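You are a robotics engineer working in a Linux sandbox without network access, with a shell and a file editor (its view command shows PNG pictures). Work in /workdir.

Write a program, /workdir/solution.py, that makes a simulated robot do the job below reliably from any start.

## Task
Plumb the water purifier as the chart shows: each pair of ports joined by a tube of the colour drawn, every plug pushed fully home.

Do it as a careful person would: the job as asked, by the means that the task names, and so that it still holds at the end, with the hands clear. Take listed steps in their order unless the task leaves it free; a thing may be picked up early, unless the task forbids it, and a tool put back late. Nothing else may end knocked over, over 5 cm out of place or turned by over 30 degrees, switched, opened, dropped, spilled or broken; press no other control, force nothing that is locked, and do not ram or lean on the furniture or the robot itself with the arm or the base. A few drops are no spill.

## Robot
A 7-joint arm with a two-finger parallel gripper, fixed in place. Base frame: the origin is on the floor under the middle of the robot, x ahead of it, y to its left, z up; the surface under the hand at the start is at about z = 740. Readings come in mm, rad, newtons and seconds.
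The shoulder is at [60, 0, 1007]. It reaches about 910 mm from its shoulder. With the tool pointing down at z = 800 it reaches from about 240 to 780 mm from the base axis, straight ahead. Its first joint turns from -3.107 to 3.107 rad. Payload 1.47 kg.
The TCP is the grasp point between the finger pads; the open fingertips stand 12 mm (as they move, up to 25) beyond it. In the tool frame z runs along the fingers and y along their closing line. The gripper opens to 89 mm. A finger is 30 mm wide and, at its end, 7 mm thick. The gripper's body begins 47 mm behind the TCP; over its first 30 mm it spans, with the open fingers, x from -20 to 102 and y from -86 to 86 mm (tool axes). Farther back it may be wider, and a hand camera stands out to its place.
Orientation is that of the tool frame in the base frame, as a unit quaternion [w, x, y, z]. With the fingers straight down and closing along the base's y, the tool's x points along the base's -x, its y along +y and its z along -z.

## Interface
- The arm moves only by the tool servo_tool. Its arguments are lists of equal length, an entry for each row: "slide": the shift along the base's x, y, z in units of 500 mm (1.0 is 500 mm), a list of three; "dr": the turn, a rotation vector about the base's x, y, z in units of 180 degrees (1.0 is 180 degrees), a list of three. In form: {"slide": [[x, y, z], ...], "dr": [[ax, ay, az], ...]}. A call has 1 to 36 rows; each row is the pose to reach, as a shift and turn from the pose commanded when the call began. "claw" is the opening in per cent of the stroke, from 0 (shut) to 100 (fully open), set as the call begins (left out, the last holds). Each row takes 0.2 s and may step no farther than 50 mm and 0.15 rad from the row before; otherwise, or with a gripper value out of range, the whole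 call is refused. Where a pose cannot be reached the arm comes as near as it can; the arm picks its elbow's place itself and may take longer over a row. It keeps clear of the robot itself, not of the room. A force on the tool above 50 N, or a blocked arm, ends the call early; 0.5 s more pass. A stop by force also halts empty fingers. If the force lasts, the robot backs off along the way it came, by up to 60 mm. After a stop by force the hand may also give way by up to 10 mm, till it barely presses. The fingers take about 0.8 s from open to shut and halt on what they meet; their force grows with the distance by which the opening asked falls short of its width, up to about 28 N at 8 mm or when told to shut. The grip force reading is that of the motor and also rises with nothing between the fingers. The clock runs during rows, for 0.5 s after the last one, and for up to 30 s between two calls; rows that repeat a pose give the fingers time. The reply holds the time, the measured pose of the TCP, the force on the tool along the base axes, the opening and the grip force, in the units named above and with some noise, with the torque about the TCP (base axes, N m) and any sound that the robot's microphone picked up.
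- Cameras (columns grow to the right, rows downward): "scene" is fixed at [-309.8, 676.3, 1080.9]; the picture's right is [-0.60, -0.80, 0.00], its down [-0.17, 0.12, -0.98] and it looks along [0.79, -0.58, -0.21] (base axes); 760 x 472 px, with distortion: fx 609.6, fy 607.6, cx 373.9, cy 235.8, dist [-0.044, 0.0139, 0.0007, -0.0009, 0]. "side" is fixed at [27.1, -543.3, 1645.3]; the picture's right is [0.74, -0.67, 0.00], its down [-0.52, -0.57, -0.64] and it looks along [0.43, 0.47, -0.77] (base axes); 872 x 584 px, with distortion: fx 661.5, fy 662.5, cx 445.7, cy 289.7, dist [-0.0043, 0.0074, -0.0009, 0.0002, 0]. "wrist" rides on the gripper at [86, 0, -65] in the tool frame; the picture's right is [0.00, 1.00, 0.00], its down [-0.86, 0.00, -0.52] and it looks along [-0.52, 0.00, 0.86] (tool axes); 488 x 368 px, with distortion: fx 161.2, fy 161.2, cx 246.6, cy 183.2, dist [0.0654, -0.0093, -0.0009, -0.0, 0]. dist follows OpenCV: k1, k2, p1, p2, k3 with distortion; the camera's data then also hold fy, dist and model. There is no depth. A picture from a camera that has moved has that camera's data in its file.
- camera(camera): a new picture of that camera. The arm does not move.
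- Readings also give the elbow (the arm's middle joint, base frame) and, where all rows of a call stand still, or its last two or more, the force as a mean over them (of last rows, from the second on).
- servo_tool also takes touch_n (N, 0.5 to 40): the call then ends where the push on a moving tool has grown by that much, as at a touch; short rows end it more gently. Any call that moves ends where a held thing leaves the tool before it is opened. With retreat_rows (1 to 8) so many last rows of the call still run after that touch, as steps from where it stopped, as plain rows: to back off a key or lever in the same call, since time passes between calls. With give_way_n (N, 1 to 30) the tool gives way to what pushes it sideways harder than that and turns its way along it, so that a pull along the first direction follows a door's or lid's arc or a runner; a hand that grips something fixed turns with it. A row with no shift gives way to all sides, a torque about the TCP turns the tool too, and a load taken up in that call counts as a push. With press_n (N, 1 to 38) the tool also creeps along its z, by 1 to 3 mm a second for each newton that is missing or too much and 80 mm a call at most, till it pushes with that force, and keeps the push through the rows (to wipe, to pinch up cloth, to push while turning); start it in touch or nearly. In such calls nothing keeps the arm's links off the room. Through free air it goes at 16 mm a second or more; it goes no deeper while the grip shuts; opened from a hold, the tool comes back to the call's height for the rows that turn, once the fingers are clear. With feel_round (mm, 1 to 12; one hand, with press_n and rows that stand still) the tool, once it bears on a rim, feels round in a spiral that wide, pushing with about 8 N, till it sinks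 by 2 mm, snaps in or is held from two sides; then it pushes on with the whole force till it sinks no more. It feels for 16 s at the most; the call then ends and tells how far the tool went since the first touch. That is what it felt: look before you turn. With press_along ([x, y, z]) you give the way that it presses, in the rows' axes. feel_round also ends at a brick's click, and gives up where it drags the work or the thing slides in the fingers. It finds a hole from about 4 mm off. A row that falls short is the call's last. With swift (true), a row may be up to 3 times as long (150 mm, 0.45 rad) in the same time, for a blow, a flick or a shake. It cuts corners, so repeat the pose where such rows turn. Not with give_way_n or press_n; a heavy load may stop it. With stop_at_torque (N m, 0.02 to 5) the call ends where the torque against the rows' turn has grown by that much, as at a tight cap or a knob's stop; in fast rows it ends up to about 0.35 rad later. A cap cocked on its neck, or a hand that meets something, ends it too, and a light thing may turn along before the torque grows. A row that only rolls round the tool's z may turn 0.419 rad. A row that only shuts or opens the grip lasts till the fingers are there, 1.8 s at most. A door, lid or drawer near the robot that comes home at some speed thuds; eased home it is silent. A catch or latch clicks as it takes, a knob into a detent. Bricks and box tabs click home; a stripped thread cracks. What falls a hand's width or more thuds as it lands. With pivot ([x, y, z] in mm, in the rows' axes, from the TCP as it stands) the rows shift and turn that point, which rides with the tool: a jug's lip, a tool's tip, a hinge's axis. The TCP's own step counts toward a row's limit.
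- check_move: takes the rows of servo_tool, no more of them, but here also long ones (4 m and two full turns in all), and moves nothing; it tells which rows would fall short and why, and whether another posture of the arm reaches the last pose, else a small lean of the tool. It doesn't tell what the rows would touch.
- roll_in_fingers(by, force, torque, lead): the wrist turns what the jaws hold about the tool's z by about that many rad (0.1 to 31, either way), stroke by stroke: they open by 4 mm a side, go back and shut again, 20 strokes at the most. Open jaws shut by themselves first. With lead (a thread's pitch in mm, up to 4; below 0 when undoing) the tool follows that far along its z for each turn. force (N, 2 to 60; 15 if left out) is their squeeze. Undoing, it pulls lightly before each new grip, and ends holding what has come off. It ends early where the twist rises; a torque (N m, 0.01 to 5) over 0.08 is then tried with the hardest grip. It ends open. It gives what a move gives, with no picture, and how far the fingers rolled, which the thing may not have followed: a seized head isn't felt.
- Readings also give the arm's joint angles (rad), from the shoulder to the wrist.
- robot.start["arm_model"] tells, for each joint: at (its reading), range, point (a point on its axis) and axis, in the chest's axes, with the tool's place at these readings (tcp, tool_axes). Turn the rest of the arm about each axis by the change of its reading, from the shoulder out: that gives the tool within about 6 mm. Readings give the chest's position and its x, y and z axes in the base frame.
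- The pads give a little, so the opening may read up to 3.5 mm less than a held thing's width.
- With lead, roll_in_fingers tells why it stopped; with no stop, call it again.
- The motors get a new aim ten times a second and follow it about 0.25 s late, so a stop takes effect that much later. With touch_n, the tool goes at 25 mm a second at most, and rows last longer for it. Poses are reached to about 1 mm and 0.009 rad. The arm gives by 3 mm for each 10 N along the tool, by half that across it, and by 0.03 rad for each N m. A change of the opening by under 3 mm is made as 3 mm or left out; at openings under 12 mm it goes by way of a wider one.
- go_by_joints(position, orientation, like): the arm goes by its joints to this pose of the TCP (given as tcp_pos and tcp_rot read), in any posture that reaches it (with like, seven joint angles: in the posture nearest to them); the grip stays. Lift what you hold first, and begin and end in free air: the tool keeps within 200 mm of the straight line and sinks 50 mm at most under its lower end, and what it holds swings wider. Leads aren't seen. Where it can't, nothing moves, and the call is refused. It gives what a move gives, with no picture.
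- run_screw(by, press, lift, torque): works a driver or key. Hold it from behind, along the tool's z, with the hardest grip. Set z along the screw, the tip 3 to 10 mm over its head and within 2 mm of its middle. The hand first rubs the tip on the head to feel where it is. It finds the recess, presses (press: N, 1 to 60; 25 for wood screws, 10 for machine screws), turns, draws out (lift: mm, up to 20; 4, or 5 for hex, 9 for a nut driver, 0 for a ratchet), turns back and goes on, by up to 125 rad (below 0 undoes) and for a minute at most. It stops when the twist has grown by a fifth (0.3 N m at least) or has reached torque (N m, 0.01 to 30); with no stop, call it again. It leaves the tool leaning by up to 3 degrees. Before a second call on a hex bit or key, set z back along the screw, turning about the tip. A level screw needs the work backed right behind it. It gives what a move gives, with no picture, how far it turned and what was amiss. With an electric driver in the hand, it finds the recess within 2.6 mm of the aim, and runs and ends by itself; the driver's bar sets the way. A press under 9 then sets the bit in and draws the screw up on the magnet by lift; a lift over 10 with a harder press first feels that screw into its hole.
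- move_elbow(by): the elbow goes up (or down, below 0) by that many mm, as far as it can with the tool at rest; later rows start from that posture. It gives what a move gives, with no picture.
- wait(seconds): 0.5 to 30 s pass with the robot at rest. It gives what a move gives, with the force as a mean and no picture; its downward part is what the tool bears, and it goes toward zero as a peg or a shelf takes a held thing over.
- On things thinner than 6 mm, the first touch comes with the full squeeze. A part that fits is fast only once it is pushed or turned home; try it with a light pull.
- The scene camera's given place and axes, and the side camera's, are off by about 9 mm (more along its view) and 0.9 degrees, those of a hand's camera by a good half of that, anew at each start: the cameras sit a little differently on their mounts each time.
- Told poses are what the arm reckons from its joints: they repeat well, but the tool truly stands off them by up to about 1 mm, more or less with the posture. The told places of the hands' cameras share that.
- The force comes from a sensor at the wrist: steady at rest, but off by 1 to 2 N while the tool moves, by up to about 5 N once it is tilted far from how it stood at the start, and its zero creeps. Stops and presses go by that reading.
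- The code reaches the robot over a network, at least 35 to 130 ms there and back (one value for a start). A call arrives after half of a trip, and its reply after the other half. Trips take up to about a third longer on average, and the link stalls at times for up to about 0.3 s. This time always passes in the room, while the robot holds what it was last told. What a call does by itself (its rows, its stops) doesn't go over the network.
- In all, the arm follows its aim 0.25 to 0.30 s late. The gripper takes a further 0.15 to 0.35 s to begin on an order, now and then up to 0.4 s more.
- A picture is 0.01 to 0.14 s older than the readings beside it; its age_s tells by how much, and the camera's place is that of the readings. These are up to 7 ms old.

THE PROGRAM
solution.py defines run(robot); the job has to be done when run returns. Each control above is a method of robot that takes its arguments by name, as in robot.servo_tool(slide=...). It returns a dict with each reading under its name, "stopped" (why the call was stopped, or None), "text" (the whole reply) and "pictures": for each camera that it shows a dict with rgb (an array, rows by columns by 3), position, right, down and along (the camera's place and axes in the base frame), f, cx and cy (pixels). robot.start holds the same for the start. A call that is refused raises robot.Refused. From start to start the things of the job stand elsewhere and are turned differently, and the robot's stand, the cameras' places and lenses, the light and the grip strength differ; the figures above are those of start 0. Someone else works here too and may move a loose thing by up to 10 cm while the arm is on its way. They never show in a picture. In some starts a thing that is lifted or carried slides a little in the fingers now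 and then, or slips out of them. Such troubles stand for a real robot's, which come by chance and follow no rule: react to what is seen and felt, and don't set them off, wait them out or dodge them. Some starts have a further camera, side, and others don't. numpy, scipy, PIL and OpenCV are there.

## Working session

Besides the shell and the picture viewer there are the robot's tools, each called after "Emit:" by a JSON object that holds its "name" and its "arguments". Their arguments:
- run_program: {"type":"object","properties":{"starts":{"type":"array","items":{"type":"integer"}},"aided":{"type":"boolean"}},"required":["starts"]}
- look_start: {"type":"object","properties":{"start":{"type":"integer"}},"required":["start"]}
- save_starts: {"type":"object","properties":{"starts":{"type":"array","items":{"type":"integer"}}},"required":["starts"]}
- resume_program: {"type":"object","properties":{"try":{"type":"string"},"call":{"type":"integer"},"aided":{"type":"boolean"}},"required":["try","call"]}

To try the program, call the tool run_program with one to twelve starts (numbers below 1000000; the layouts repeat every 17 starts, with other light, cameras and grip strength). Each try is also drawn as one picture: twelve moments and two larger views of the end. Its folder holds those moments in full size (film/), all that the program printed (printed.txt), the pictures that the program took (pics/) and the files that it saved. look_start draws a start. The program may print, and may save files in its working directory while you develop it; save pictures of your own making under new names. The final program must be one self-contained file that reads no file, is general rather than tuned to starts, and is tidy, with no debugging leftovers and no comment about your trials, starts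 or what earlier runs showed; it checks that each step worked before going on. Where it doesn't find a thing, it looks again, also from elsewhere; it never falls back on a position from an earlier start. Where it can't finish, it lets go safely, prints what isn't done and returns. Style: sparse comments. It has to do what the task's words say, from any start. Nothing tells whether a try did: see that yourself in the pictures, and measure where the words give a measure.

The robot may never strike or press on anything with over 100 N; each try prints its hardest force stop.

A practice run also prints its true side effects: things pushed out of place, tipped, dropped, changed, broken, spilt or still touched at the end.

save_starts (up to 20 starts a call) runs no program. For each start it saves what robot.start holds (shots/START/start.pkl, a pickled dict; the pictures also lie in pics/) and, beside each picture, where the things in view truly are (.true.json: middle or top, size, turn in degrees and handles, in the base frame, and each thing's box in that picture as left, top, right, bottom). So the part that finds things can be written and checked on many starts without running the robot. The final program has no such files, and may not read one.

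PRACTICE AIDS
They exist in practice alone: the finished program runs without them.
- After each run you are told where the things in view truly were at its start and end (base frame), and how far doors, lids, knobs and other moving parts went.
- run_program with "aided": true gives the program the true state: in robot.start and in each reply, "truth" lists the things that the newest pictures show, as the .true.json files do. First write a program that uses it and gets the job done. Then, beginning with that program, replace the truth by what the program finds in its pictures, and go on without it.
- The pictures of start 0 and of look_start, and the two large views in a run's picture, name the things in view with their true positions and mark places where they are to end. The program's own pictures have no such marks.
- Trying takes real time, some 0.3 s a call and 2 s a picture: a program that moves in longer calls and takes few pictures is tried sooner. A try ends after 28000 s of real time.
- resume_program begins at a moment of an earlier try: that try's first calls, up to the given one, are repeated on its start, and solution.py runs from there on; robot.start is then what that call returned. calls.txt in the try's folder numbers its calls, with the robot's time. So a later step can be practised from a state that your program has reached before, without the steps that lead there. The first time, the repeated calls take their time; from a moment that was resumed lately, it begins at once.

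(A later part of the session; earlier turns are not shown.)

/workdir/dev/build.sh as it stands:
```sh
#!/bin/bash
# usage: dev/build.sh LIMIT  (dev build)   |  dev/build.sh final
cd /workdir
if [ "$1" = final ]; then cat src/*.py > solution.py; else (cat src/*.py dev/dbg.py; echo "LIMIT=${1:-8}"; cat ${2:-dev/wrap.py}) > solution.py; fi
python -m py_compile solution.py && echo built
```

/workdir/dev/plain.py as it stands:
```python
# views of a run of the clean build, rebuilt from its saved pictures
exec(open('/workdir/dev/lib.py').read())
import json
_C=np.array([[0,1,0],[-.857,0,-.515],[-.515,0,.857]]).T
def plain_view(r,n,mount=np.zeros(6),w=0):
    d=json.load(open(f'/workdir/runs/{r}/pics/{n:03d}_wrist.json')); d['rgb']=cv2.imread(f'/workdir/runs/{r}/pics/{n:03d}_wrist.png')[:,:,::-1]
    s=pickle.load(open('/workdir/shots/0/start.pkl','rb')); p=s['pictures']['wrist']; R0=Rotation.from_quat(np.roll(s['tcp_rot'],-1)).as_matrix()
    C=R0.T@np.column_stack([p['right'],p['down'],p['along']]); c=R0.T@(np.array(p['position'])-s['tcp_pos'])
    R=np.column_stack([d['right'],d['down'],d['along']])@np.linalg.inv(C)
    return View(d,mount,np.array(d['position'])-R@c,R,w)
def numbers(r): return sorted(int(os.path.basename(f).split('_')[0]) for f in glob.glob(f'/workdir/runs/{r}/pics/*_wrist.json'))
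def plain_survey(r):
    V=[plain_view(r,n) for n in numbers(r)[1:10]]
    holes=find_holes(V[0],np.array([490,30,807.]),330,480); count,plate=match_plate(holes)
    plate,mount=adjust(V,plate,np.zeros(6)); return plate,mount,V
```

```bash
cd /workdir && cat src/e_job.py
```

```text
# The chart: colour, the port that takes the first plug, the port that takes the second.
LINKS = (("black", "DRAIN", "RESTRICTOR OUT"), ("black", "WASTE", "RESTRICTOR IN"),
         ("white", "SEDIMENT OUT", "CARBON IN"), ("blue", "MEMBRANE OUT", "TASTE IN"),
         ("red", "SEDIMENT IN", "SUPPLY"), ("white", "CARBON OUT", "PUMP IN"),
         ("white", "MEMBRANE IN", "PUMP OUT"), ("blue", "TASTE OUT", "FAUCET"))
# The tube at the first port of each pair would bar the hand's way to the second.
ONLY_AFTER = {"SEDIMENT OUT": "DRAIN", "MEMBRANE OUT": "WASTE"}

# A plug is held by the fingers' corner, slanting across them, so that it can be both
# lifted off the table and pushed straight down.
SLANT = 50 * DEG
UPRIGHT = SLANT - 90 * DEG
HELD_STEM = np.array([np.cos(SLANT), 0, np.sin(SLANT)])
HELD_DEPTH = np.array([np.sin(SLANT), 0, -np.cos(SLANT)])
CORNER, FINGERTIP = np.array([-15.0, 0, 25]), np.array([0.0, 0, 25])
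TABLE_GRIP = CORNER + 3 * HELD_STEM + 6 * HELD_DEPTH
AIR_GRIP = CORNER + 2 * HELD_STEM + 9 * HELD_DEPTH
TO_TIP = SLEEVE / 2 + STEM
CARRY_TILT = -20 * DEG
# The point of the fingers that bears on a plug's shoulder, and their tilt: flat, or with an edge.
PUSHES = (((-3, 0, 25), -20 * DEG), ((13.5, 0, 25), -30 * DEG))
TAP_STEP, NO_TOUCH = 2.3, 9.0
DOWN = [0, 0, -1]

# Ways to raise a plug from the table: whether it turns at once, and how far ahead and outward it moves.
SWINGS = list(itertools.product((1, 0), (0, -90, 90), (0, 70, 140)))

Fetch = collections.namedtuple("Fetch", "cost link heading centre stem grip opening swing")


def claw_for(opening):
    return float(min(100, opening / 0.888))


def pushing_pose(port, heading, attempt=0):
    point, tilt = PUSHES[attempt % 2]
    return pose_with(point, port + (SLEEVE + 9 + 1.5 * attempt) * UP, heading, tilt, heading)


class Job:
    def __init__(self, robot):
        self.robot, self.arm, self.posture = robot, Arm(robot), Posture(robot.start)
        plate, views = find_ports(self.arm)
        self.room = Room(plate)
        self.set_plate(plate)
        self.palette = Palette(views, self.ports)
        for view in views:
            view.maps = self.palette.maps(view, 0.3)
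            self.room.take_in(view)
        self.height = self.room.centre[2] + 165
        self.todo, self.begun = list(LINKS), []
        self.plugged, self.home = {}, set()
        self.misses, self.bad_headings, self.tries = [], [], collections.Counter()
        self.inspected = False

    # The purifier stands loose on the table

    def set_plate(self, plate):
        self.plate, self.ports = plate, dict(zip(PORTS, places_of(plate)))
        self.room.set_ports(self.ports)

    def inspect(self):
        """Looks over all ports: the plate may have slid, and a port whose hole shows has lost its plug."""
        holes = np.zeros((0, 3))
        for side in (1, -1):
            middle = self.room.centre + side * 160 * self.room.left
            self.travel(self.posture.tucked(pose_with(CAMERA, middle + 280 * UP, self.inward(middle) + np.pi, 14 * DEG)), claw=100)
            holes = np.vstack([holes, find_holes(self.arm.look(), middle, 230, 170)])
        if len(holes):
            self.set_plate(slid_plate(self.plate, holes, np.array([0.5 if name in self.plugged else 1 for name in PORTS])))
            for name in [name for name in self.plugged if span(self.ports[name] - holes).min() < 2.5]:
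                print("a plug has come out of", name)
                self.forget(name)
        self.inspected = True

    def forget(self, name):
        del self.plugged[name]
        self.home.discard(name)

    # Moving about

    def look(self, blur=0.3):
        view = self.arm.look()
        view.maps = self.palette.maps(view, blur)
        return view

    def joints(self):
        return np.array(self.arm.reply["joint angles"], float)

    def slack(self, poses):
        return self.posture.along(self.joints(), poses, self.room)

    def in_reach(self, poses):
        stride = -(-len(poses) // 36)
        return "would fall short" not in self.robot.check_move(**self.arm.rows(poses[::-stride][::-1])[1])["text"]

    def go(self, poses, **options):
        stopped = self.arm.follow(poses, **options)
        if stopped or np.linalg.norm(self.arm.tcp - poses[-1][:3]) > 6:
            raise Setback(f"a move ended early: {stopped}")

    def ways_to(self, start, goal, **spacing):
        """Paths that pass over everything on the table, the shortest first."""
        hand = hand_points(89)
        for height, pulled_in in itertools.product((self.height, self.height + 70), (0, 1)):
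            corners = [self.posture.tucked(np.r_[pose[:2], max(pose[2], height), pose[3:]]) for pose in (start, goal)]
            if pulled_in:
                middle = (corners[0] + corners[1]) / 2
                corners.insert(1, np.r_[middle[:2] * 480 / span(middle), middle[2:4], 0])
            aloft = self.posture.through(corners, **spacing)
            if self.room.gap(corners[:1] + aloft, hand, self.room.chart) > 5:
                yield ([start] + self.posture.through([start, corners[0]], **spacing) + aloft
                       + self.posture.through([corners[-1], goal], **spacing))

    def travel(self, goal, **options):
        for attempt in range(3):
            if attempt:
                self.rise(inward=attempt > 1)
                self.straighten(always=True)
            for way in self.ways_to(self.arm.pose, goal, step=70, turn=0.22):
                if self.slack(way) > 0:
                    return self.go(way[1:] + way[-1:], swift=True, **options)
        raise Setback("no way to a pose")

    def rise(self, inward=False):
        pose, side = self.arm.pose, bearing(self.arm.pose)
        corners = [pose, self.posture.tucked(np.r_[pose[:2], max(pose[2], self.height), pose[3:]])]
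        if inward:
            corners.append(np.r_[450 * level(side) + (self.height + 30) * UP, np.clip(pose[3], side - 2.5, side + 2.5), 0])
        self.arm.follow(self.posture.through(corners))

    def straighten(self, always=False):
        """Brings the elbow back on top, since it wanders as the hand turns."""
        joints = self.posture.upright(self.arm.pose)
        if joints is not None and np.abs(joints - self.joints()).max() > (0.1 if always else 0.55):
            self.arm.repose(joints)

    def side_of(self, point):
        return np.sign((point - self.room.centre) @ self.room.left)

    def inward(self, point):
        return bearing(self.room.left * -self.side_of(point))

    # Choosing a tube

    def side_view(self, side, attempt):
        ahead, out, above = ((20, 345, 255), (20, 440, 255), (-50, 290, 255), (120, 330, 275))[attempt % 4]
        spot = self.room.centre + ahead * self.room.ahead + side * out * self.room.left
        for nearer in (0, 50, 100, 150):
            pose = pose_with(CAMERA, spot - nearer * level(bearing(spot)) + UP * above,
                             bearing(self.room.left * side), 14 * DEG)
            if self.posture.ease(pose) > 0.4:
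                break
        return spot, pose

    def view_side(self, side, attempt):
        spot, pose = self.side_view(side, attempt)
        self.travel(pose, claw=100)
        self.straighten()
        view = self.look()
        self.room.take_in(view)
        colours = {COLOURS.index(link[0]) for link in self.todo}
        grid = Grid(np.r_[spot[:2], self.room.table + 7], 330, 260, 1.5)
        return [tube for tube in lying_tubes(view, grid, colours, self.room)
                if tube.whole or attempt or self.room.on_plate(tube.line)]

    def grips(self, centre, stem, clutter):
        """Ways to take a lying plug for plugging in, as (cost, pose, opening), the best first."""
        options = []
        for askew, opening in ((0, 30), (0, 21), (10, 27), (-10, 27), (20, 31), (-20, 31)):
            pose = pose_with(TABLE_GRIP, centre, bearing(stem) + askew * DEG, SLANT)
            fixed = self.room.gap([pose, self.hover(pose)], hand_points(opening), self.room.solid)
            loose = min(self.room.gap([pose], hand_points(w), clutter) for w in (14, opening))
            if fixed > 4 and loose > 0.5:
                cost = 0.4 * abs(askew) + (opening < 25) + max(0, 12 - fixed) + 3 * max(0, 4 - loose)
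                cost += 0.5 * max(0, 10 - self.room.gap([pose], hand_points(opening), self.room.arches))
                options.append((cost, pose, opening))
        return sorted(options, key=lambda option: option[0])

    def hover(self, pose):
        return self.posture.tucked(shifted(pose, 50 * UP - 55 * np.sin(pose[4]) * level(pose[3])), 625)

    def crowding(self, port, heading, grip):
        """What it costs to work at a port with this heading, for the finished tubes in the way and for failures."""
        poses = [pose_with(grip, port + UP * 17, heading, UPRIGHT), pushing_pose(port - UP * 7, heading)]
        if self.room.gap(poses, hand_points(25), self.room.chart) < 10:
            return 1000
        hand = hand_points(20)
        gaps = [self.room.gap(poses, hand[k::8], self.room.arches) for k in range(8)]
        failures = sum(ramp(abs(wrap(heading - bad)), 30 * DEG, 0) for at, bad in self.bad_headings if span(port - at) < 1)
        return np.mean([3 * max(0, 12 - gap) for gap in gaps]) + 12 * failures

    def ways_in(self, link):
        """The best (cost, link, heading) for a first plug. The tube then droops away from the hand."""
        options, turns = [], (0, 15, -15, 30, -30, 45, -45) + (180,) * (link[0] in ("red", "blue"))
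        for swapped, turn in itertools.product((0, 1), turns):
            order = (link[0], link[1 + swapped], link[2 - swapped])
            port = self.ports[order[1]]
            heading = self.inward(port) + turn * DEG
            options.append((self.crowding(port, heading, TABLE_GRIP) + 0.35 * abs(turn) + 12 * swapped, order, heading))
        ways = []
        for cost, order, heading in sorted(options):
            if len(ways) > 1 and cost > sorted(ways)[1][0]:
                break
            port = self.ports[order[1]]
            ease = self.posture.ease(pose_with(TABLE_GRIP, port + TO_TIP * UP, heading, UPRIGHT))
            cost += 80 * max(0, 0.2 - ease) + self.second_cost(order, port - 181 * level(heading) + 71 * UP,
                                                              unit(-level(heading) - 0.37 * UP))
            if ease > 0 and cost < 500:
                ways.append((cost, order, heading))
        return sorted(ways)[:2]

    def carry_path(self, grip, port, heading, swing):
        """From a lying plug to above its port. The stem keeps a lean while it turns, so that the tube trails."""
        early, ahead, out = swing
        beside = self.room.centre + self.side_of(grip[:3]) * 290 * self.room.left - 30 * self.room.ahead
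        beside = (beside + grip[:3]) / 2 + ahead * self.room.ahead + self.side_of(grip[:3]) * out * self.room.left
        lifted = self.posture.tucked(shifted(grip, 55 * UP + 10 * level(grip[3])), 625)
        near = pose_with(TABLE_GRIP, port + (TO_TIP + 14) * UP, heading, UPRIGHT)
        raised = grip[3] + np.clip(near[3] - grip[3], -70 * DEG, 70 * DEG) * early
        turned = near[3] + np.clip(raised - near[3], -70 * DEG, 70 * DEG)
        aloft = [pose_with(TABLE_GRIP, np.r_[place[:2], self.height + 10], turn, CARRY_TILT, turn)
                 for place, turn in ((beside, raised), (beside, turned), (port, near[3]))] + [shifted(near, 90 * UP)]
        corners = [grip, lifted] + [self.posture.tucked(pose) for pose in aloft] + [near]
        return [self.posture.through(pair) for pair in zip(corners, corners[1:])]

    def snagging(self, poses):
        """What it costs that the tube, which hangs until its plug is raised, sweeps near other things."""
        points = []
        for pose in poses:
            slope = 0.65 * (SLANT - pose[4]) - 50 * DEG
            for heading in (pose[3], (pose[3] + poses[0][3]) / 2):
                way = UP * np.sin(slope) - level(heading) * np.cos(slope)
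                points.append(point_of(pose, TABLE_GRIP) + np.arange(60, 230, 20)[:, None] * way)
        return sum(weight * max(0, 30 - self.room.gap_of(np.array(points), prisms))
                   for weight, prisms in ((2.5, self.room.arches), (0.4, self.room.board)))

    def overhang(self, poses):
        """What it costs that the carried tube reaches out over the table's edge."""
        middles = np.array([point_of(pose, TABLE_GRIP) - 115 * level(pose[3]) for pose in poses])
        return 100 * ramp(self.room.inside[self.room.cells(middles)], 60, 10).mean()

    def plan_fetch(self, tube, ways_in, clutter, budget):
        options = []
        for centre, stem, clarity in zip(tube.plugs, tube.stems, tube.clarity):
            doubt = 25 * sum(span(centre - miss) < 12 for miss in self.misses) + 20 * max(0, 1 - clarity)
            for (cost, pose, opening), (extra, link, heading) in itertools.product(self.grips(centre, stem, clutter), ways_in):
                turn = abs(pose_with(TABLE_GRIP, self.ports[link[1]], heading, UPRIGHT)[3] - pose[3])
                cost += doubt + extra - ways_in[0][0]
                if clarity > 0.6 and cost < 60:
                    cost += 70 * ramp(turn, 2.3, 3.5)
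                    options += [Fetch(cost + 3 * (1 - swing[0]) + np.hypot(*swing[1:]) / 30, link, heading, centre, stem,
                                      pose, opening, swing) for swing in SWINGS]
        best = None
        for plan in sorted(options, key=lambda option: option.cost):
            if plan.cost > budget:
                break
            legs = self.carry_path(plan.grip, self.ports[plan.link[1]], plan.heading, plan.swing)
            cost = plan.cost + self.snagging(legs[0] + legs[1]) + self.overhang(sum(legs[1:], []))
            if cost > budget or self.room.gap(sum(legs[:4], []), hand_points(14)) < 4:
                continue
            for way in self.ways_to(self.arm.pose, self.hover(plan.grip), step=70, turn=0.22):
                slack = self.slack(way + between(way[-1], plan.grip) + sum(legs, []))
                if slack > 0:
                    cost += 40 * max(0, 0.25 - slack)
                    if cost < budget:
                        best, budget = plan._replace(cost=cost), cost
                    break
        return best

    def choose(self, tubes, patient):
        """The tube to take next and the plan for it; no plan if it has to be laid elsewhere first."""
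        choices, ways = [], {}
        for tube in tubes:
            links = [link for link in self.todo if link[0] == COLOURS[tube.colour]]
            near = [link for link in links if self.side_of(self.ports[link[1]]) == self.side_of(tube.plugs[0])]
            for link in near or links:
                cost = 2 * self.todo.index(link) + 100 * tube.covered + 30 * (tube.clarity.min() < 0.45)
                early = patient and any(ONLY_AFTER.get(link[1]) in other for other in self.todo)
                stuck, missed = self.room.on_plate(tube.line), sum(span(tube.line - miss).min() < 12 for miss in self.misses)
< truncated lines 281-463 >
...f max(weights) > 0.9 else None

    def press_in(self, aim, unsure):
        """Presses the held plug in, if `unsure` only where it dips; tells whether it then holds against a light tug."""
        arm, snaps = self.arm, self.arm.snaps
        depth, free = self.tap(aim)
        if not unsure or 3 < depth < NO_TOUCH:
            arm.rest(8, press_n=20, press_along=DOWN, give_way_n=2)
            sunk = aim[2] - arm.tcp[2] - depth
            arm.rest(4, press_n=1.5, press_along=DOWN, give_way_n=2)
            for _ in range(3 * (sunk > 1.2)):
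                if arm.snaps == snaps:
                    arm.follow([shifted(arm.pose, np.clip((arm.force - free)[2] + 3.5, 2, 9) / 2.2 * UP)] * 3)
                if arm.snaps > snaps or (arm.force - free)[2] < -1.5:
                    return True
        self.lift(aim)
        return False

    def seat(self, name, grip):
        heading, snaps = self.arm.pose[3], self.arm.snaps
        for attempt, aside in enumerate((0, 0, 0, 2.2, -2.2)):
            tip, hole = self.sight(self.ports[name], grip)
            spot = hole + aside * level(heading + np.pi / 2)
            ahead = self.feel_for_mouth(tip, spot, heading) if attempt else -0.5
            if ahead is not None and self.press_in(self.aim(tip, spot, heading, ahead), unsure=not attempt):
                self.plugged[name], self.inspected = heading, False
                self.home |= {name} if self.arm.snaps > snaps else set()
                return
            self.go(self.arm.route(shifted(self.aim(tip, hole, heading), 14 * UP)))
        self.bad_headings.append((self.ports[name], heading))
        raise Setback("the plug did not go in")

    def push_home(self, name):
        """Closes round the tube and pushes on the plug's shoulder until the plug has snapped in and is right down."""
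        arm, snaps = self.arm, self.arm.snaps - (name in self.home)
        for attempt in range(3):
            arm.rest(1, claw=claw_for(26))
            arm.sync()
            arm.move(shifted(arm.pose, 3 * UP), pushing_pose(self.ports[name], self.plugged[name], attempt))
            arm.rest(1, claw=0)
            if arm.width < 2.5:
                self.forget(name)
                raise Setback("the plug is not in its port")
            if arm.width > 9:
                continue
            for force, rows in ((22, 7), (31, 4), (38, 6)):
                if force < 35 or arm.snaps == snaps:
                    arm.rest(rows, press_n=force, press_along=DOWN, give_way_n=1)
            for _ in range(5):
                if arm.snaps == snaps and 25 < arm.force[2] < 47:
                    arm.follow([shifted(arm.pose, np.r_[0.1 * arm.force[:2], -1.3])] * 2)
            arm.rest(5, press_n=3, press_along=DOWN, give_way_n=1)
            if arm.snaps > snaps:
                self.home.add(name)
                return

    def finish_plug(self, name):
        arm = self.arm
        self.push_home(name)
        arm.rest(1, claw=claw_for(30))
        arm.sync()
        arm.move(shifted(arm.pose, 22 * UP + 32 * level(arm.pose[3])))

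    def push_again(self, name):
        heading = self.plugged[name]
        self.travel(shifted(pushing_pose(self.ports[name], heading), 15 * UP + 45 * level(heading)), claw=claw_for(30))
        self.finish_plug(name)

    def first_plug(self, plan):
        link = plan.link
        self.misses.append(plan.centre)
        self.travel(self.hover(plan.grip), claw=claw_for(plan.opening))
        found, way = self.find_again(COLOURS.index(link[0]), plan.centre, plan.stem)
        grip = pose_with(TABLE_GRIP, found, plan.grip[3] + bearing(way) - bearing(plan.stem), SLANT, plan.grip[3])
        path = sum(self.carry_path(grip, self.ports[link[1]], plan.heading, plan.swing), [])
        if not self.in_reach([grip] + path):
            self.misses.pop()
            self.bad_headings += [(self.ports[link[1]], plan.heading)] * 4
            raise Setback("the arm cannot follow the way to the port")
        self.close_on(grip, plan.opening, 11, 16.5)
        try:
            self.go(path)
            self.seat(link[1], TABLE_GRIP)
        except Setback:
            self.back_along([shifted(grip, 6 * UP)] + path)
            raise
        self.misses.pop()
        self.begun.append(link)
        self.finish_plug(link[1])

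    def back_along(self, path):
        """Takes a plug that is still in the fingers back to where it came from."""
        if self.arm.width > 2.5:
            nearest = np.argmin(np.linalg.norm((np.array(path) - self.arm.pose) * [1, 1, 1, 200, 200], axis=1))
            self.arm.move(*path[nearest::-1])

    # The second plug

    def find_free_end(self, link):
        """The free plug of a standing tube, and how well it was seen. White is ignored against the cartridges."""
        port, outward, best = self.ports[link[1]], self.plugged[link[1]] + np.pi, (None, None, 0)
        for turn, beyond, above, tilt in ((0, 100, 310, 16), (0, 260, 230, -10), (180, 100, 310, 16), (90, 130, 270, 10),
                                          (-90, 130, 270, 10)):
            heading = outward + turn * DEG
            pose = self.posture.tucked(pose_with(CAMERA, port + beyond * level(heading) + above * UP, heading, tilt * DEG))
            if self.posture.ease(pose) > 0.1 and self.room.gap([pose], hand_points(89)) > 20:
                self.travel(pose, claw=100)
                self.straighten()
                view = self.look()
                view.blank(view.maps[COLOURS.index("white")], self.room.cartridges)
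                best = max(best, standing_tube([view], COLOURS.index(link[0]), port, self.misses), key=lambda fit: fit[2])
                if best[2] > 2.3:
                    break
        return best

    def air_grip(self, port, centre, stem, near=None):
        heading = bearing(stem + 0.6 * stem[2] ** 2 * level(bearing(centre - port)))
        return pose_with(AIR_GRIP, centre, heading, SLANT + np.arctan2(stem[2], stem @ level(heading)), near)

    def stereo_views(self, grip):
        """Two poses that show the plug which `grip` would take, from its tube's side and from across."""
        places = point_of(grip, [AIR_GRIP + along * HELD_STEM + off * HELD_DEPTH for along, off in ((-142, 156), (-35, 170))])
        return [max((pose_with(CAMERA, place, grip[3], grip[4] + lean * DEG, grip[3]) for lean in (0, 15, -8)),
                    key=lambda pose: min(self.posture.ease(pose), 0.3)) for place in places]

    def lead_in(self, start, grip):
        return self.posture.through([start, np.r_[point_of(grip, 25 * HELD_DEPTH), grip[3:]], grip], step=25)

    def arch_path(self, grip, first, second, heading):
        """Swings the held plug round the first port and over, stem down, to above the second."""
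        start = point_of(grip, AIR_GRIP)
        swing = wrap(bearing(second - first) - bearing(start - first))
        near = pose_with(AIR_GRIP, second + (TO_TIP + 14) * UP, heading, UPRIGHT, heading)
        limit = max(620, *(np.linalg.norm(self.posture.stretch(pose)) for pose in (grip, near)))
        count = int(max(12, np.hypot(heading - grip[3], UPRIGHT - grip[4]) / 0.11, abs(swing) / 0.1))
        corners = [grip]
        for u in np.arange(1, count + 1) / count:
            radius = span(start - first) + (span(second - first) - span(start - first)) * u
            at = first + radius * level(bearing(start - first) + swing * u)
            at[2] = start[2] + (second[2] + 100 - start[2]) * u + 45 * np.sin(np.pi * u)
            angles = grip[3:] + (near[3:] - grip[3:]) * u
            corners.append(self.posture.tucked(pose_with(AIR_GRIP, at, *angles, angles[0]), limit))
        return self.posture.through(corners + [near], step=25)

    def plan_arch(self, link, joints, lead):
        """The cost and the path to the second port that twists the tube least and keeps clear of the others."""
        grip, first, second = lead[-1], self.ports[link[1]], self.ports[link[2]]
        untwisted = grip[3] + 2 * wrap(bearing(second - first) - bearing(point_of(grip, AIR_GRIP) - first))
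        options, best = [], (np.inf, None)
        for heading in bearing(second) + np.arange(-165, 166, 15) * DEG:
            over_own = max(0, np.cos(heading - bearing(first - second)) - 0.1)
            options.append((8 * (heading - untwisted) ** 2 + 60 * over_own + self.crowding(second, heading, AIR_GRIP), heading))
        if self.room.gap(lead, hand_points(50)) > 4 and self.posture.along(joints, lead, self.room) > 0:
            for cost, heading in sorted(options):
                if cost < min(best[0], 200):
                    path = self.arch_path(grip, first, second, heading)
                    slack = self.posture.along(joints, lead + path, self.room)
                    if slack > 0 and self.room.gap(path, hand_points(14)) > 4:
                        best = min(best, (cost + 40 * max(0, 0.15 - slack), path), key=lambda plan: plan[0])
        return best

    def second_cost(self, link, centre, stem):
        """What it will cost to take a free plug from this place to its port."""
        grip = self.air_grip(self.ports[link[1]], centre, stem)
        views = self.stereo_views(grip)
        joints = self.posture.upright(views[0])
        if joints is None:
            return np.inf
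        return self.plan_arch(link, joints, between(*views) + self.lead_in(views[1], grip))[0]

    def steer(self, name, start):
        """With the shut fingers, pushes a standing tube round its port from the bearing `start` to its due side."""
        port, goal = self.ports[name], self.plugged[name] + np.pi
        turn = wrap(goal - start)
        for radius, tilt in itertools.product((90, 65, 45), (0, 20, -20)):
            bearings = start + np.sign(turn) * np.arange(-52 / radius, abs(turn), 8 * DEG)
            path = [pose_with(FINGERTIP, port + radius * level(b) + 58 * UP, bearing(port), tilt * DEG) for b in bearings]
            if (min(map(self.posture.ease, path)) > 0.1 and self.room.gap(path, hand_points(0)) > 8
                    and self.room.gap(path, hand_points(0), self.room.arches) > 1):
                self.travel(self.posture.tucked(shifted(path[0], 80 * UP)), claw=0)
                self.arm.move(*path, path[-1], touch_n=5)
                self.arm.rest(15)
                return self.rise()

    def second_plug(self, link):
        arm, colour, first = self.arm, COLOURS.index(link[0]), self.ports[link[1]]
        centre, stem, value = self.find_free_end(link)
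        if value < 1.7:
            for start in (10, -10):
                self.steer(link[1], self.plugged[link[1]] + start * DEG)
            raise Setback("the tube's free end was not found")
        astray = abs(wrap(bearing(first - centre) - self.plugged[link[1]])) / DEG
        if astray > 110 or astray > 20 and (self.tries[link] % 3 == 0 or self.second_cost(link, centre, stem) > 80):
            self.steer(link[1], bearing(centre - first))
            raise Setback("the tube's free end had swung out of reach")
        self.misses.append(centre)
        views = []
        for k in range(2):
            pose = self.stereo_views(self.air_grip(first, centre, stem, arm.pose[3] if views else None))[k]
            if views:
                self.go(arm.route(pose))
            else:
                self.travel(pose)
                self.straighten(always=True)
            views.append(self.look(0.8))
            centre, stem, clarity = hanging_plug(views, colour, first, centre, stem)
            if clarity < 0.9:
                raise Setback("the free plug was not seen clearly")
        grip = self.air_grip(first, centre, stem, arm.pose[3])
        lead = self.lead_in(arm.pose, grip)
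        _, path = self.plan_arch(link, self.joints(), lead)
        if not path or not self.in_reach(lead + path):
            self.bad_headings += [(self.ports[link[2]], path[-1][3])] * 3 if path else []
            raise Setback("no way to bend the tube to its second port")
        self.go(lead, claw=claw_for(50))
        arm.rest(1, claw=0)
        if not 11 < arm.width < 16.5:
            raise Setback(f"the fingers closed to {arm.width:.0f} mm")
        self.misses.pop()
        try:
            self.go(path)
            self.seat(link[2], AIR_GRIP)
        except Setback:
            self.back_along([grip] + path)
            raise
        self.finish_plug(link[2])

    # The whole job

    def recover(self, setback):
        print("retrying:", setback)
        self.arm.sync()
        self.arm.rest(1, claw=claw_for(max(32, self.arm.width)))
        self.arm.move(shifted(self.arm.pose, 25 * axes_of(*self.arm.pose[3:]) @ HELD_DEPTH))
        self.rise()

    def fetch(self, side):
        tubes = self.view_side(side, (self.tries[side] - 1) // 2)
        tube, plan = self.choose(tubes, patient=self.tries[side] < 9)
        if plan:
            self.tries.update(link for link in LINKS if plan.link[1] in link)
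            self.first_plug(plan)
            self.tries[side] = self.tries[plan.link] = 0
        elif tube:
            self.lay_out(tube, [other for other in tubes if other is not tube])

    def steps(self):
        """What remains to be done, as (rank, method, argument): begun work first, unless it keeps failing."""
        self.begun = [link if link[1] in self.plugged else (link[0], link[2], link[1])
                      for link in self.begun if set(link) & set(self.plugged)]
        self.todo = [link for link in LINKS if not set(link) & set(self.plugged)]
        self.room.set_tubes(self.plugged, [link for link in self.begun if link[2] in self.plugged])
        steps = [(2 * self.tries[name] - 4, self.push_again, name) for name in self.plugged if name not in self.home]
        steps += [(self.tries[link] - 5, self.second_plug, link) for link in self.begun if link[2] not in self.plugged]
        sides = [self.side_of(self.ports[link[1]]) for link in self.todo]
        if sides:
            steps += [(self.tries[side] / 2 + 1.2 * (side != sides[0]) + 2 * (side not in sides), self.fetch, side)
                      for side in (-1, 1)]
        return [step for step in steps if step[0] < 6]

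    def attempt(self, method, *arguments):
        try:
            method(*arguments)
        except (Setback, self.robot.Refused) as setback:
            self.recover(setback)
            return False
        return True

    def work(self):
        while steps := self.steps():
            _, method, argument = min(steps, key=lambda step: step[0])
            self.tries[argument] += 1
            if not self.attempt(method, argument) or not self.steps():
                self.attempt(self.inspect)
        self.rise()
        for link in LINKS:
            if not set(link[1:]) <= self.home:
                print("not done: the {} tube from {} to {}".format(*link))


def run(robot):
    try:
        Job(robot).work()
    except Setback as setback:
        print("the job is not done:", setback)
```

```bash
cd /workdir && sed -n 281,465p src/e_job.py
```

```text
                if not early and not stuck:
                    choices.append((cost + 25 * self.tries[link], tube, link))
                cost += -35 if stuck else 45 if early and tube.covering else 65 + 100 * early
                choices.append((cost + 25 * missed, tube, None))
        best = min([choice for choice in choices if not choice[2]], key=lambda choice: choice[0], default=(0, None, None))
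        for cost, tube, link in sorted(choices, key=lambda choice: choice[0]):
            if cost < best[0]:
                ways[link] = ways.get(link) or self.ways_in(link)
                plan = self.plan_fetch(tube, ways[link], self.room.clutter([t for t in tubes if t is not tube]), best[0] - cost)
                if plan:
                    best = (cost + plan.cost, tube, plan)
        return best[1:]

    # Taking a lying tube

    def close_on(self, pose, opening, least, most):
        self.go(self.arm.route(shifted(pose, 22 * UP), step=15), claw=claw_for(opening), touch_n=12)
        if self.arm.follow(self.arm.route(pose, step=6), touch_n=5) and self.arm.tcp[2] > pose[2] + 2.5:
            raise Setback("the fingers met something on the way down")
        self.arm.rest(1, claw=0)
        if not least < self.arm.width < most:
            raise Setback(f"the fingers closed to {self.arm.width:.0f} mm")

    def find_again(self, colour, centre, stem):
        found, way, clarity = lying_plug(self.look(0.9), colour, centre, stem)
        if clarity < 0.55 or span(found - centre) > 7:
            raise Setback("the plug is no longer where it lay")
        return found, way

    def lay_out(self, tube, others):
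        """Moves a tube with upright fingers to where one of its plugs can be taken."""
        clutter, stuck = self.room.clutter(others), self.room.on_plate(tube.line)
        holds = []
        for end, back, opening in itertools.product(range(1 + tube.whole), (15, 60, 80, 110, 145), (30, 22)):
            line = tube.line[::-1] if end else tube.line
            k = round(back / 2)
            spot, way = np.r_[line[k, :2], self.room.table + 1.2], unit(line[k - 4] - line[k + 4])
            for flip in (0, np.pi):
                pose = pose_with(FINGERTIP, spot, bearing(way) + flip, 0)
                fixed = self.room.gap([pose], hand_points(opening), self.room.solid)
                loose = min(self.room.gap([pose], hand_points(w), clutter) for w in (6, 14, opening))
                if fixed > 5 and loose > 0.5 and self.posture.ease(pose) > 0:
                    cost = 0.1 * back + max(0, 12 - fixed) + 3 * max(0, 4 - loose) + (opening < 25)
                    cost += 25 * sum(span(spot - miss) < 12 for miss in self.misses) + 10 * (tube.clarity[end] < 0.6)
                    holds.append((cost, pose, opening, way, back, end))
        for _, pose, opening, way, back, end in sorted(holds, key=lambda hold: hold[0])[:12]:
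            path = self.plan_draw_out(pose, way) if stuck else self.plan_lay_down(pose, way, back, clutter)
            if path:
                break
        else:
            return self.draw_clear(tube, clutter)
        self.misses.append(pose[:3])
        self.travel(self.hover(pose), claw=claw_for(opening + 20))
        view = self.look(0.9)
        side = np.cross(UP, way)
        stretch = point_of(pose, FINGERTIP) + UP * 4 + np.arange(-20, 21, 5)[:, None] * way
        shifts = np.arange(-6, 6.1, 0.5)
        match = tube_match(view, tube.colour, stretch + shifts[:, None, None] * side).mean(1)
        if match.max() < 0.2:
            raise Setback("the tube is no longer where it lay")
        self.close_on(shifted(pose, side * shifts[np.argmax(match - 0.005 * shifts ** 2)]), opening, 3, 17)
        self.go(path, **({"touch_n": 5} if stuck else {}))
        self.arm.rest(1, claw=claw_for(30))
        self.rise()

    def plan_draw_out(self, hold, way):
        """A path that draws a tube off the purifier, as nearly along itself as there is room."""
        for length, turn in itertools.product((200, 150, 100, 60), (0, 25, -25, 50, -50)):
            end = shifted(hold, length * level(bearing(way) + turn * DEG)) + [0, 0, 0, turn * DEG, 0]
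            path = self.posture.through([hold, shifted(hold, 25 * UP), shifted(end, 25 * UP), shifted(end, UP)], step=15)
            if self.room.margin[self.room.cells(end)] > 50 and self.room.gap(path, hand_points(22), self.room.solid) > 3:
                if any(self.slack(approach + path) > 0 for approach in self.ways_to(self.arm.pose, hold, step=70, turn=0.22)):
                    return path
        return None

    def draw_clear(self, tube, clutter):
        """Draws a tube that cannot be gripped into the open, with a corner of the shut fingers."""
        room, hand, options = self.room, hand_points(0), []
        for k, side in itertools.product((73, 55, 91, 37, 109), (1, -1)):
            away = side * np.cross(UP, unit(tube.line[k + 4] - tube.line[k - 4]))
            lines = [room.cells(tube.line + by * away) for by in (0, 12, 25, 70)]
            before, after = (room.margin[lines[i]].min() for i in (0, -1))
            apart = np.mean([np.minimum(clutter[0][0][line], 25) for line in lines[1:]]) if clutter else 25
            for tilt, beside in itertools.product((45, 30, 15, -15, -30), (12, 6)) if after > min(before, 25) else ():
                spot = np.r_[tube.line[k, :2], room.table + 2.5] - beside * away
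                hook = pose_with(CORNER * [np.sign(tilt), 1, 1], spot, bearing(-np.sign(tilt) * away), tilt * DEG)
                path = between(shifted(hook, 70 * UP), hook, step=15) + between(hook, shifted(hook, 80 * away), step=10)
                if room.gap(path, hand, room.solid) > 4 and min(self.posture.ease(pose) for pose in (hook, path[-1])) > 0.1:
                    cost = 0.2 * abs(k - 73) + 0.1 * abs(tilt - 40) + 0.05 * abs(span(path[-1]) - 520) - 0.5 * beside
                    cost += max(0, 15 - room.gap(path, hand, room.arches)) - 0.3 * min(after, 80) - 1.5 * apart
                    cost += 15 * (room.gap_of(spot, clutter) < 1) + 25 * sum(span(hook[:3] - miss) < 12 for miss in self.misses)
                    options.append((cost, hook, path))
        if not options:
            self.misses.append(tube.plugs[0])
            raise Setback("a tube cannot be reached")
        _, hook, path = min(options, key=lambda option: option[0])
        self.misses.append(hook[:3])
        self.travel(path[0], claw=0)
        self.go(path[1:], touch_n=6)
        self.rise()

    def plan_lay_down(self, hold, way, back, clutter):
        """A path that takes a tube, held `back` from its tip, to a free place that suits the arm."""
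        room = self.room
        spots = room.grid.points[::20, ::20][room.margin[::20, ::20] > 45] + 7 * UP
        spots = spots[(span(spots - hold[:3]) < 380) & (span(spots) > 330)]
        turns = np.arange(-180, 180, 20) * DEG
        stems = level(bearing(way) + turns)
        lines = spots[:, None, None] - np.arange(-28, 265, 15)[:, None] * stems[None, :, None]
        margin = room.margin[room.cells(lines)]
        apart = clutter[0][0][room.cells(lines)] if clutter else np.full(margin.shape, 99.0)
        cost = (0.04 * span(spots - hold[:3])[:, None] + 6 * np.abs(turns) + 0.05 * np.abs(span(spots) - 520)[:, None]
                + 0.2 * np.maximum(0, 90 - margin[..., :12].min(-1)) + 25 * (apart.min(-1) < 10))
        inward = -self.side_of(hold[:3]) * np.pi / 2
        cost += 12 * np.maximum(0, np.abs(wrap(bearing(stems) - bearing(hold)) + bearing(hold) - inward) - 2.2)
        cost[(margin.min(-1) < 30) | (apart[..., :5].min(-1) < 35) | (span(lines).min(-1) < 280)] = np.inf
        for i, j in np.array(np.unravel_index(np.argsort(cost, axis=None), cost.shape)).T[:250]:
            if cost[i, j] == np.inf:
                break
            grips = self.grips(spots[i], stems[j], clutter)
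            if not grips or grips[0][0] > 1 or self.posture.ease(grips[0][1]) < 0.35:
                continue
            down = pose_with(FINGERTIP, spots[i] - (back - 15) * stems[j] - 5 * UP, 0, 0)
            down[3] = hold[3] + turns[j]
            lift, slide = (175, 60) if back < 100 else (110, 0)
            corners = [hold, shifted(hold, 40 * UP), shifted(hold, lift * UP),
                       shifted(down, lift * UP - slide * stems[j]), shifted(down, 25 * UP), down]
            path = sum((between(a, b, step=30) for a, b in zip(corners, corners[1:])), [])
            if abs(down[3] - bearing(down)) > 165 * DEG or room.gap(path, hand_points(22)) < 3:
                continue
            for approach in self.ways_to(self.arm.pose, hold, step=70, turn=0.22):
                if self.slack(approach + path) > 0:
                    return path
        return None

    # Plugging in

    def sight(self, port, grip):
        """The held plug's tip in the tool's frame and the port's hole, as one picture shows them."""
        if not 11 < self.arm.width < 16.5:
            raise Setback("the plug left the fingers")
        view = self.arm.look()
        hole, clarity = hole_beside(view, port, view.tool[:, 1])
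        if (clarity < 0.1 or np.abs(hole - port).max() > (3 if clarity > 0.25 else 1.2)) and not self.inspected:
            raise Setback("the port is not where it was")
        return held_plug(view, grip, HELD_STEM) + TO_TIP * HELD_STEM, hole if clarity > 0.25 else port

    def aim(self, tip, spot, heading, ahead=0):
        """The pose that stands the held plug on `spot`, if it has tipped in the fingers so that this lies `ahead`."""
        hand, lean = hand_points(14), ahead / (TO_TIP + 10)
        tip = tip - ahead * HELD_DEPTH - TO_TIP * (1 - np.cos(lean)) * HELD_STEM
        for share in (1, 0.7, 0.4, 0):
            pose = pose_with(tip, spot, heading, UPRIGHT + share * lean, heading)
            if self.room.gap([shifted(pose, -14 * UP)], hand[hand[:, 2] < -40]) > 3 and self.posture.ease(pose) > 0:
                break
        return pose

    def tap(self, aim):
        """Lowers the held plug till it touches; gives its depth below the aim and the force in free air."""
        self.go(self.arm.route(shifted(aim, 5 * UP)))
        free = self.arm.force
        self.arm.follow(self.arm.route(shifted(aim, -(NO_TOUCH + 1.5) * UP), step=2), touch_n=4)
        return aim[2] - self.arm.tcp[2], free

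    def lift(self, aim):
        self.go(self.arm.route(np.r_[self.arm.pose[:2], max(aim[2], self.arm.pose[2]) + 3.5, aim[3:]]))

    def feel_for_mouth(self, tip, spot, heading):
        """Taps along the line on which the plug can tip. The mouth is a dip with the port's rim on both sides."""
        depths, touches = {}, []
        for k in sorted(range(-10, 11), key=abs):
            if touches and min(abs(k - i) for i in touches) > 3:
                continue
            aim = self.aim(tip, spot, heading, k * TAP_STEP)
            depths[k] = min(self.tap(aim)[0], NO_TOUCH)
            self.lift(aim)
            touches += [k] * bool(depths[k] < NO_TOUCH)
            dips = {i: depths[i] - max(min(depths.get(i + side * n, 99) for n in (1, 2)) for side in (-1, 1)) for i in depths}
            if max(dips.values()) > 1.5 or len(touches) > 10:
                break
        near = max(dips, key=dips.get) + np.arange(-1, 2)
        weights = [max(dips.get(i, 0), 0) for i in near]
        return TAP_STEP * np.average(near, weights=weights) if max(weights) > 0.9 else None

    def press_in(self, aim, unsure):
```

```bash
cd /workdir && cat dev/planall.py | head -70; cat tmp/ends.py; cat dev/ev.sh; nproc
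```

```text
# offline: whole-job planning on every layout, optionally with one tube moved.  usage: planall.py SEEDS(comma) [layouts]
exec(open('/workdir/dev/fake.py').read())
import copy
RUNS={}
for r in sorted(glob.glob('runs/02[0124]_*')+glob.glob('runs/03[568]_*')):
    if os.path.exists(r+'/views.pkl') and os.path.exists(r+'/ports.pkl'): RUNS[int(r.split('start')[1])%17]=r
IM=[]
class Done(Exception): pass
OVER=100; OV=[]
def moved(t,shift,turn,about):
    f=lambda p: swung(p[None],about,np.array([turn]))[0]+shift
    m=Tube(t.colour,f(t.curve),f(t.plugs),swung(t.stems[None],np.zeros(3),np.array([turn]))[0],t.clarity,t.score); m.layer=time.time(); return m
def load(s):
    c=f'tmp/lay_{s}.pkl'; j,L,V=offline_job(RUNS[s]); tubes={}
    old=pickle.load(open(c,'rb')) if os.path.exists(c) else None
    for l in [l for l in L if l['tag'] in('view_side','run')]:
        v=view_of(l,j.arm.mount); side=j.side_of(v.place)
        if side in tubes: continue
        v.maps=j.palette.maps(v,0.3); j.room.take_in(v); spot,_=j.side_view(side,0)
        tubes[side]=old[side] if old else lying_tubes(v,Grid(np.r_[spot[:2],j.room.table+7],330,260,1.5),{0,1,2,3},j.room)
    pickle.dump(tubes,open(c,'wb')); return j,tubes
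def sim(j,tubes,seed):
    tubes={k:list(v) for k,v in tubes.items()}; out=[]; rng=np.random.default_rng(seed*100+s)
    j.misses=[]; j.tries=collections.Counter(); j.begun=[]; j.plugged={}; j.home=set()
    for side in tubes if seed else ():
        for _ in range(50):
            i=rng.integers(len(tubes[side])); t=tubes[side][i]
            m=moved(t,rng.uniform(40,100)*level(rng.uniform(0,7)),rng.uniform(-.6,.6),t.plugs.mean(0))
            if j.room.margin[j.room.cells(m.line)].min()>10: tubes[side][i]=m; break
    n=0
    while (steps:=j.steps()) and n<30:
        n+=1; _,method,side=min(steps,key=lambda s:s[0]); j.tries[side]+=1
        put(j,j.side_view(side,0)[1]); T=tubes.get(side,[])
        for t in T:
            if not hasattr(t,'layer'): t.layer=(t.covering-t.covered) if n<3 or t.covered or t.covering else n
        for t in T:
            X=[o for o in T if o is not t and span(t.line[:,None]-o.line[None]).min()<3]
            t.covered=sum(o.layer>t.layer for o in X); t.covering=len(X)-t.covered
        if os.environ.get('PIC'):
            im=np.dstack([np.clip(j.room.margin*3,0,200)]*3).astype(np.uint8).copy(); im[j.room.chart[0][0]<1]=(0,90,0)
            for t in T: cv2.polylines(im,[np.array(j.room.cells(t.line)).T[:,::-1].astype(np.int32)],False,[(255,0,0),(255,255,255),(0,80,255),(0,0,0)][t.colour],3)
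            IM.append(im[::-1,::-1][:380,400:760] if side<0 else im[::-1,::-1][:380,40:400])
        tube,plan=j.choose(T,j.tries[side]<9)
        if plan:
            legs=j.carry_path(plan.grip,j.ports[plan.link[1]],plan.heading,plan.swing); sn=j.snagging(legs[0]+legs[1]); turn=(legs[-1][-1][3]-plan.grip[3])/DEG
            ov=j.overhang(sum(legs[1:],[]))/OVER; OV.append(ov)
            out.append(plan.link[0][:3]+'%d'%(plan.heading/DEG)+('<%d>'%(100*ov) if ov>.1 else '')+(f'[c{plan.cost:.0f} t{turn:.0f} s{sn:.0f} {plan.swing}]'.replace(' ',',').replace(',,',',') if plan.swing!=(1,0,0) or sn>5 or abs(turn)>150 else ''))
            j.begun.append(plan.link); j.plugged.update({plan.link[1]:0,plan.link[2]:0}); j.home|=set(plan.link[1:]); T.remove(tube); j.tries[side]=0
        elif tube:
            rec={}
            def pld(hold,way,back,cl):
                p=Job.plan_lay_down(j,hold,way,back,cl); rec.update(hold=hold,path=p); return p
            def travel(goal,**k):
                if k.get('claw')!=0: raise Done
            def go(path,**k): rec.update(draw=path); raise Done
            j.plan_lay_down=pld; j.travel=travel; j.go=go
            try: j.lay_out(tube,[o for o in T if o is not tube])
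            except Setback as e: out.append('!'+COLOURS[tube.colour][:3]+str(np.round(tube.plugs[:,:2]).astype(int).tolist()).replace(' ',''))
            except Done:
                if 'draw' in rec: d=rec['draw']; T[T.index(tube)]=moved(tube,np.r_[(d[-1]-d[0])[:2],0]*70/80,0,tube.plugs[0]); out.append('DRAW')
                else: h,p=rec['hold'],rec['path'][-1]; T[T.index(tube)]=moved(tube,np.r_[(p-h)[:2],0],p[3]-h[3],h[:3]); out.append('LAY'+COLOURS[tube.colour][:3])
        else: out.append('-')
    return len(j.todo),out
for s in (map(int,sys.argv[2].split(',')) if len(sys.argv)>2 else range(17)):
    j,tubes=load(s)
    for seed in map(int,sys.argv[1].split(',')):
        t0=time.time(); left,out=sim(j,tubes,seed)
        print(s,seed,{int(k):len(v) for k,v in tubes.items()} if not seed else '','LEFT %d'%left if left else 'ok',' '.join(out[:18]),'%.0fs'%(time.time()-t0),flush=True)
print('mean overhang %.3f'%np.mean(OV))
if IM: save('tmp/o.png',tile(IM[:10],5))
import sys
exec(open('/workdir/dev/plain.py').read())
batch=sys.argv[1]; starts=sys.argv[2:]
for which,name in ((-1,'right'),(-2,'left')):
    ims=[]
    for s in starts:
        r=f'{batch}_start{s}'; n=numbers(r)[which]
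        im=cv2.imread(f'/workdir/runs/{r}/pics/{n:03d}_wrist.png')[:,:,::-1]
        im=cv2.resize(np.ascontiguousarray(im[10:230,114:374]),None,fx=1.9,fy=1.9,interpolation=cv2.INTER_CUBIC)
        cv2.putText(im,s,(5,22),0,.8,(255,0,255),2); ims.append(im)
    save(f'/workdir/tmp/end_{name}.png',tile(ims,4))
#!/bin/bash
awk '{if ($1+0>0) n=$1+0} /^(PLUMB|SECOND|AGAIN|STEER|LAYOUT|PRINT|FAULT )/{print n, $0}' /workdir/runs/$1/log.txt | sed -e "s/'//g; s/ cpu [0-9]*//; s/PRINT retrying:/!/; s/, /,/g; s/stopped in row//" | cut -c1-${W:-100}
2
```

```bash
cd /workdir && sed -i 's/cost += 80 \* max(0, 0.2 - ease)/cost += 120 * max(0, 0.2 - ease)/' src/e_job.py && grep -n "0.2 - ease" src/e_job.py && dev/build.sh final && (timeout 560 python dev/planall.py 0 0,1,2,3,4,5,6,7,8 > tmp/pa.txt 2>&1 & timeout 560 python dev/planall.py 0 9,10,11,12,13,14,15,16 > tmp/pb.txt 2>&1; wait); cut -c1-220 tmp/pa.txt tmp/pb.txt
```

```text
207:            cost += 120 * max(0, 0.2 - ease) + self.second_cost(order, port - 181 * level(heading) + 71 * UP,
built
0 0 {-1: 4, 1: 4} ok bla89 blu89 LAYwhi bla89 whi89 red-90 LAYwhi whi-90 blu-90 whi-90 4s
1 0 {-1: 4, 1: 4} ok LAYblu bla85 blu85 bla70<15> whi85 whi-94 blu-94 red-79 whi-94 12s
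2 0 {-1: 4, 1: 4} ok bla79 bla94 blu94 whi94 whi-85 whi-85 blu-85 red-85 8s
3 0 {-1: 4, 1: 4} ok bla92 bla92[c3,t86,s0,(0,0,0)] blu92 whi92 whi-87 LAYred red-87 LAYwhi whi-87 blu-87 11s
4 0 {-1: 4, 1: 4} ok LAYbla bla85[c3,t90,s0,(0,0,0)] LAYbla bla85 blu85 whi85 whi-94 blu-94 red-94 whi-94 10s
5 0 {-1: 4, 1: 4} ok bla88 bla88 blu88 whi88 red-91 whi-91 whi-91 blu-91 5s
6 0 {-1: 4, 1: 4} ok bla88 bla88 whi88 DRAW blu88 whi-91 whi-91 blu-91[c5,t-76,s0,(1,90,0)] LAYred red-91 5s
7 0 {-1: 4, 1: 4} ok bla87 bla87 whi87 blu87 whi-92 whi-92 blu-92 red-92 3s
8 0 {-1: 4, 1: 4} ok bla91 bla91 whi91 blu91 whi-88 whi-88 blu-88[c3,t-95,s0,(0,0,0)] red-88 5s
mean overhang 0.003
9 0 {-1: 4, 1: 4} ok bla92 whi92 bla77 blu92 LAYwhi red-87 blu-87 whi-87 whi-87 12s
10 0 {-1: 4, 1: 4} ok bla89 whi89 bla74 blu89 whi-90 whi-90 blu-90 LAYred red-90 9s
11 0 {-1: 4, 1: 4} ok bla88 bla88 whi88 blu88 red-91 whi-91 whi-91 blu-91 2s
12 0 {-1: 4, 1: 4} ok LAYwhi LAYblu LAYwhi whi-86 whi-86 blu-86 LAYred bla93 bla93 blu93[c3,t72,s0,(0,0,0)] whi93 red-86[c20,t-5,s0,(1,90,70)] 13s
13 0 {-1: 4, 1: 4} ok bla92 blu92 bla77 whi77 whi-87 red-72 whi-87 blu-87 10s
14 0 {-1: 4, 1: 4} ok bla93 bla93 blu93 whi93 red-86 whi-86 whi-86 blu-86 3s
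15 0 {-1: 4, 1: 4} ok bla87 bla87 blu87 whi87 red-92 whi-92 whi-92 blu-92 3s
16 0 {-1: 4, 1: 4} ok bla94 bla94 whi94 blu94 whi-85 whi-85 blu-85 red-85 4s
mean overhang 0.002
```

```bash
cd /workdir && cp -r src tmp/src_042 && dev/build.sh final && md5sum solution.py && grep -c "" solution.py && grep -n "open(\|pickle\|truth\|imwrite" solution.py
```

```text
built
40ca6de5a8e68c390bd1bb793c0e1e0d  solution.py
1626
```

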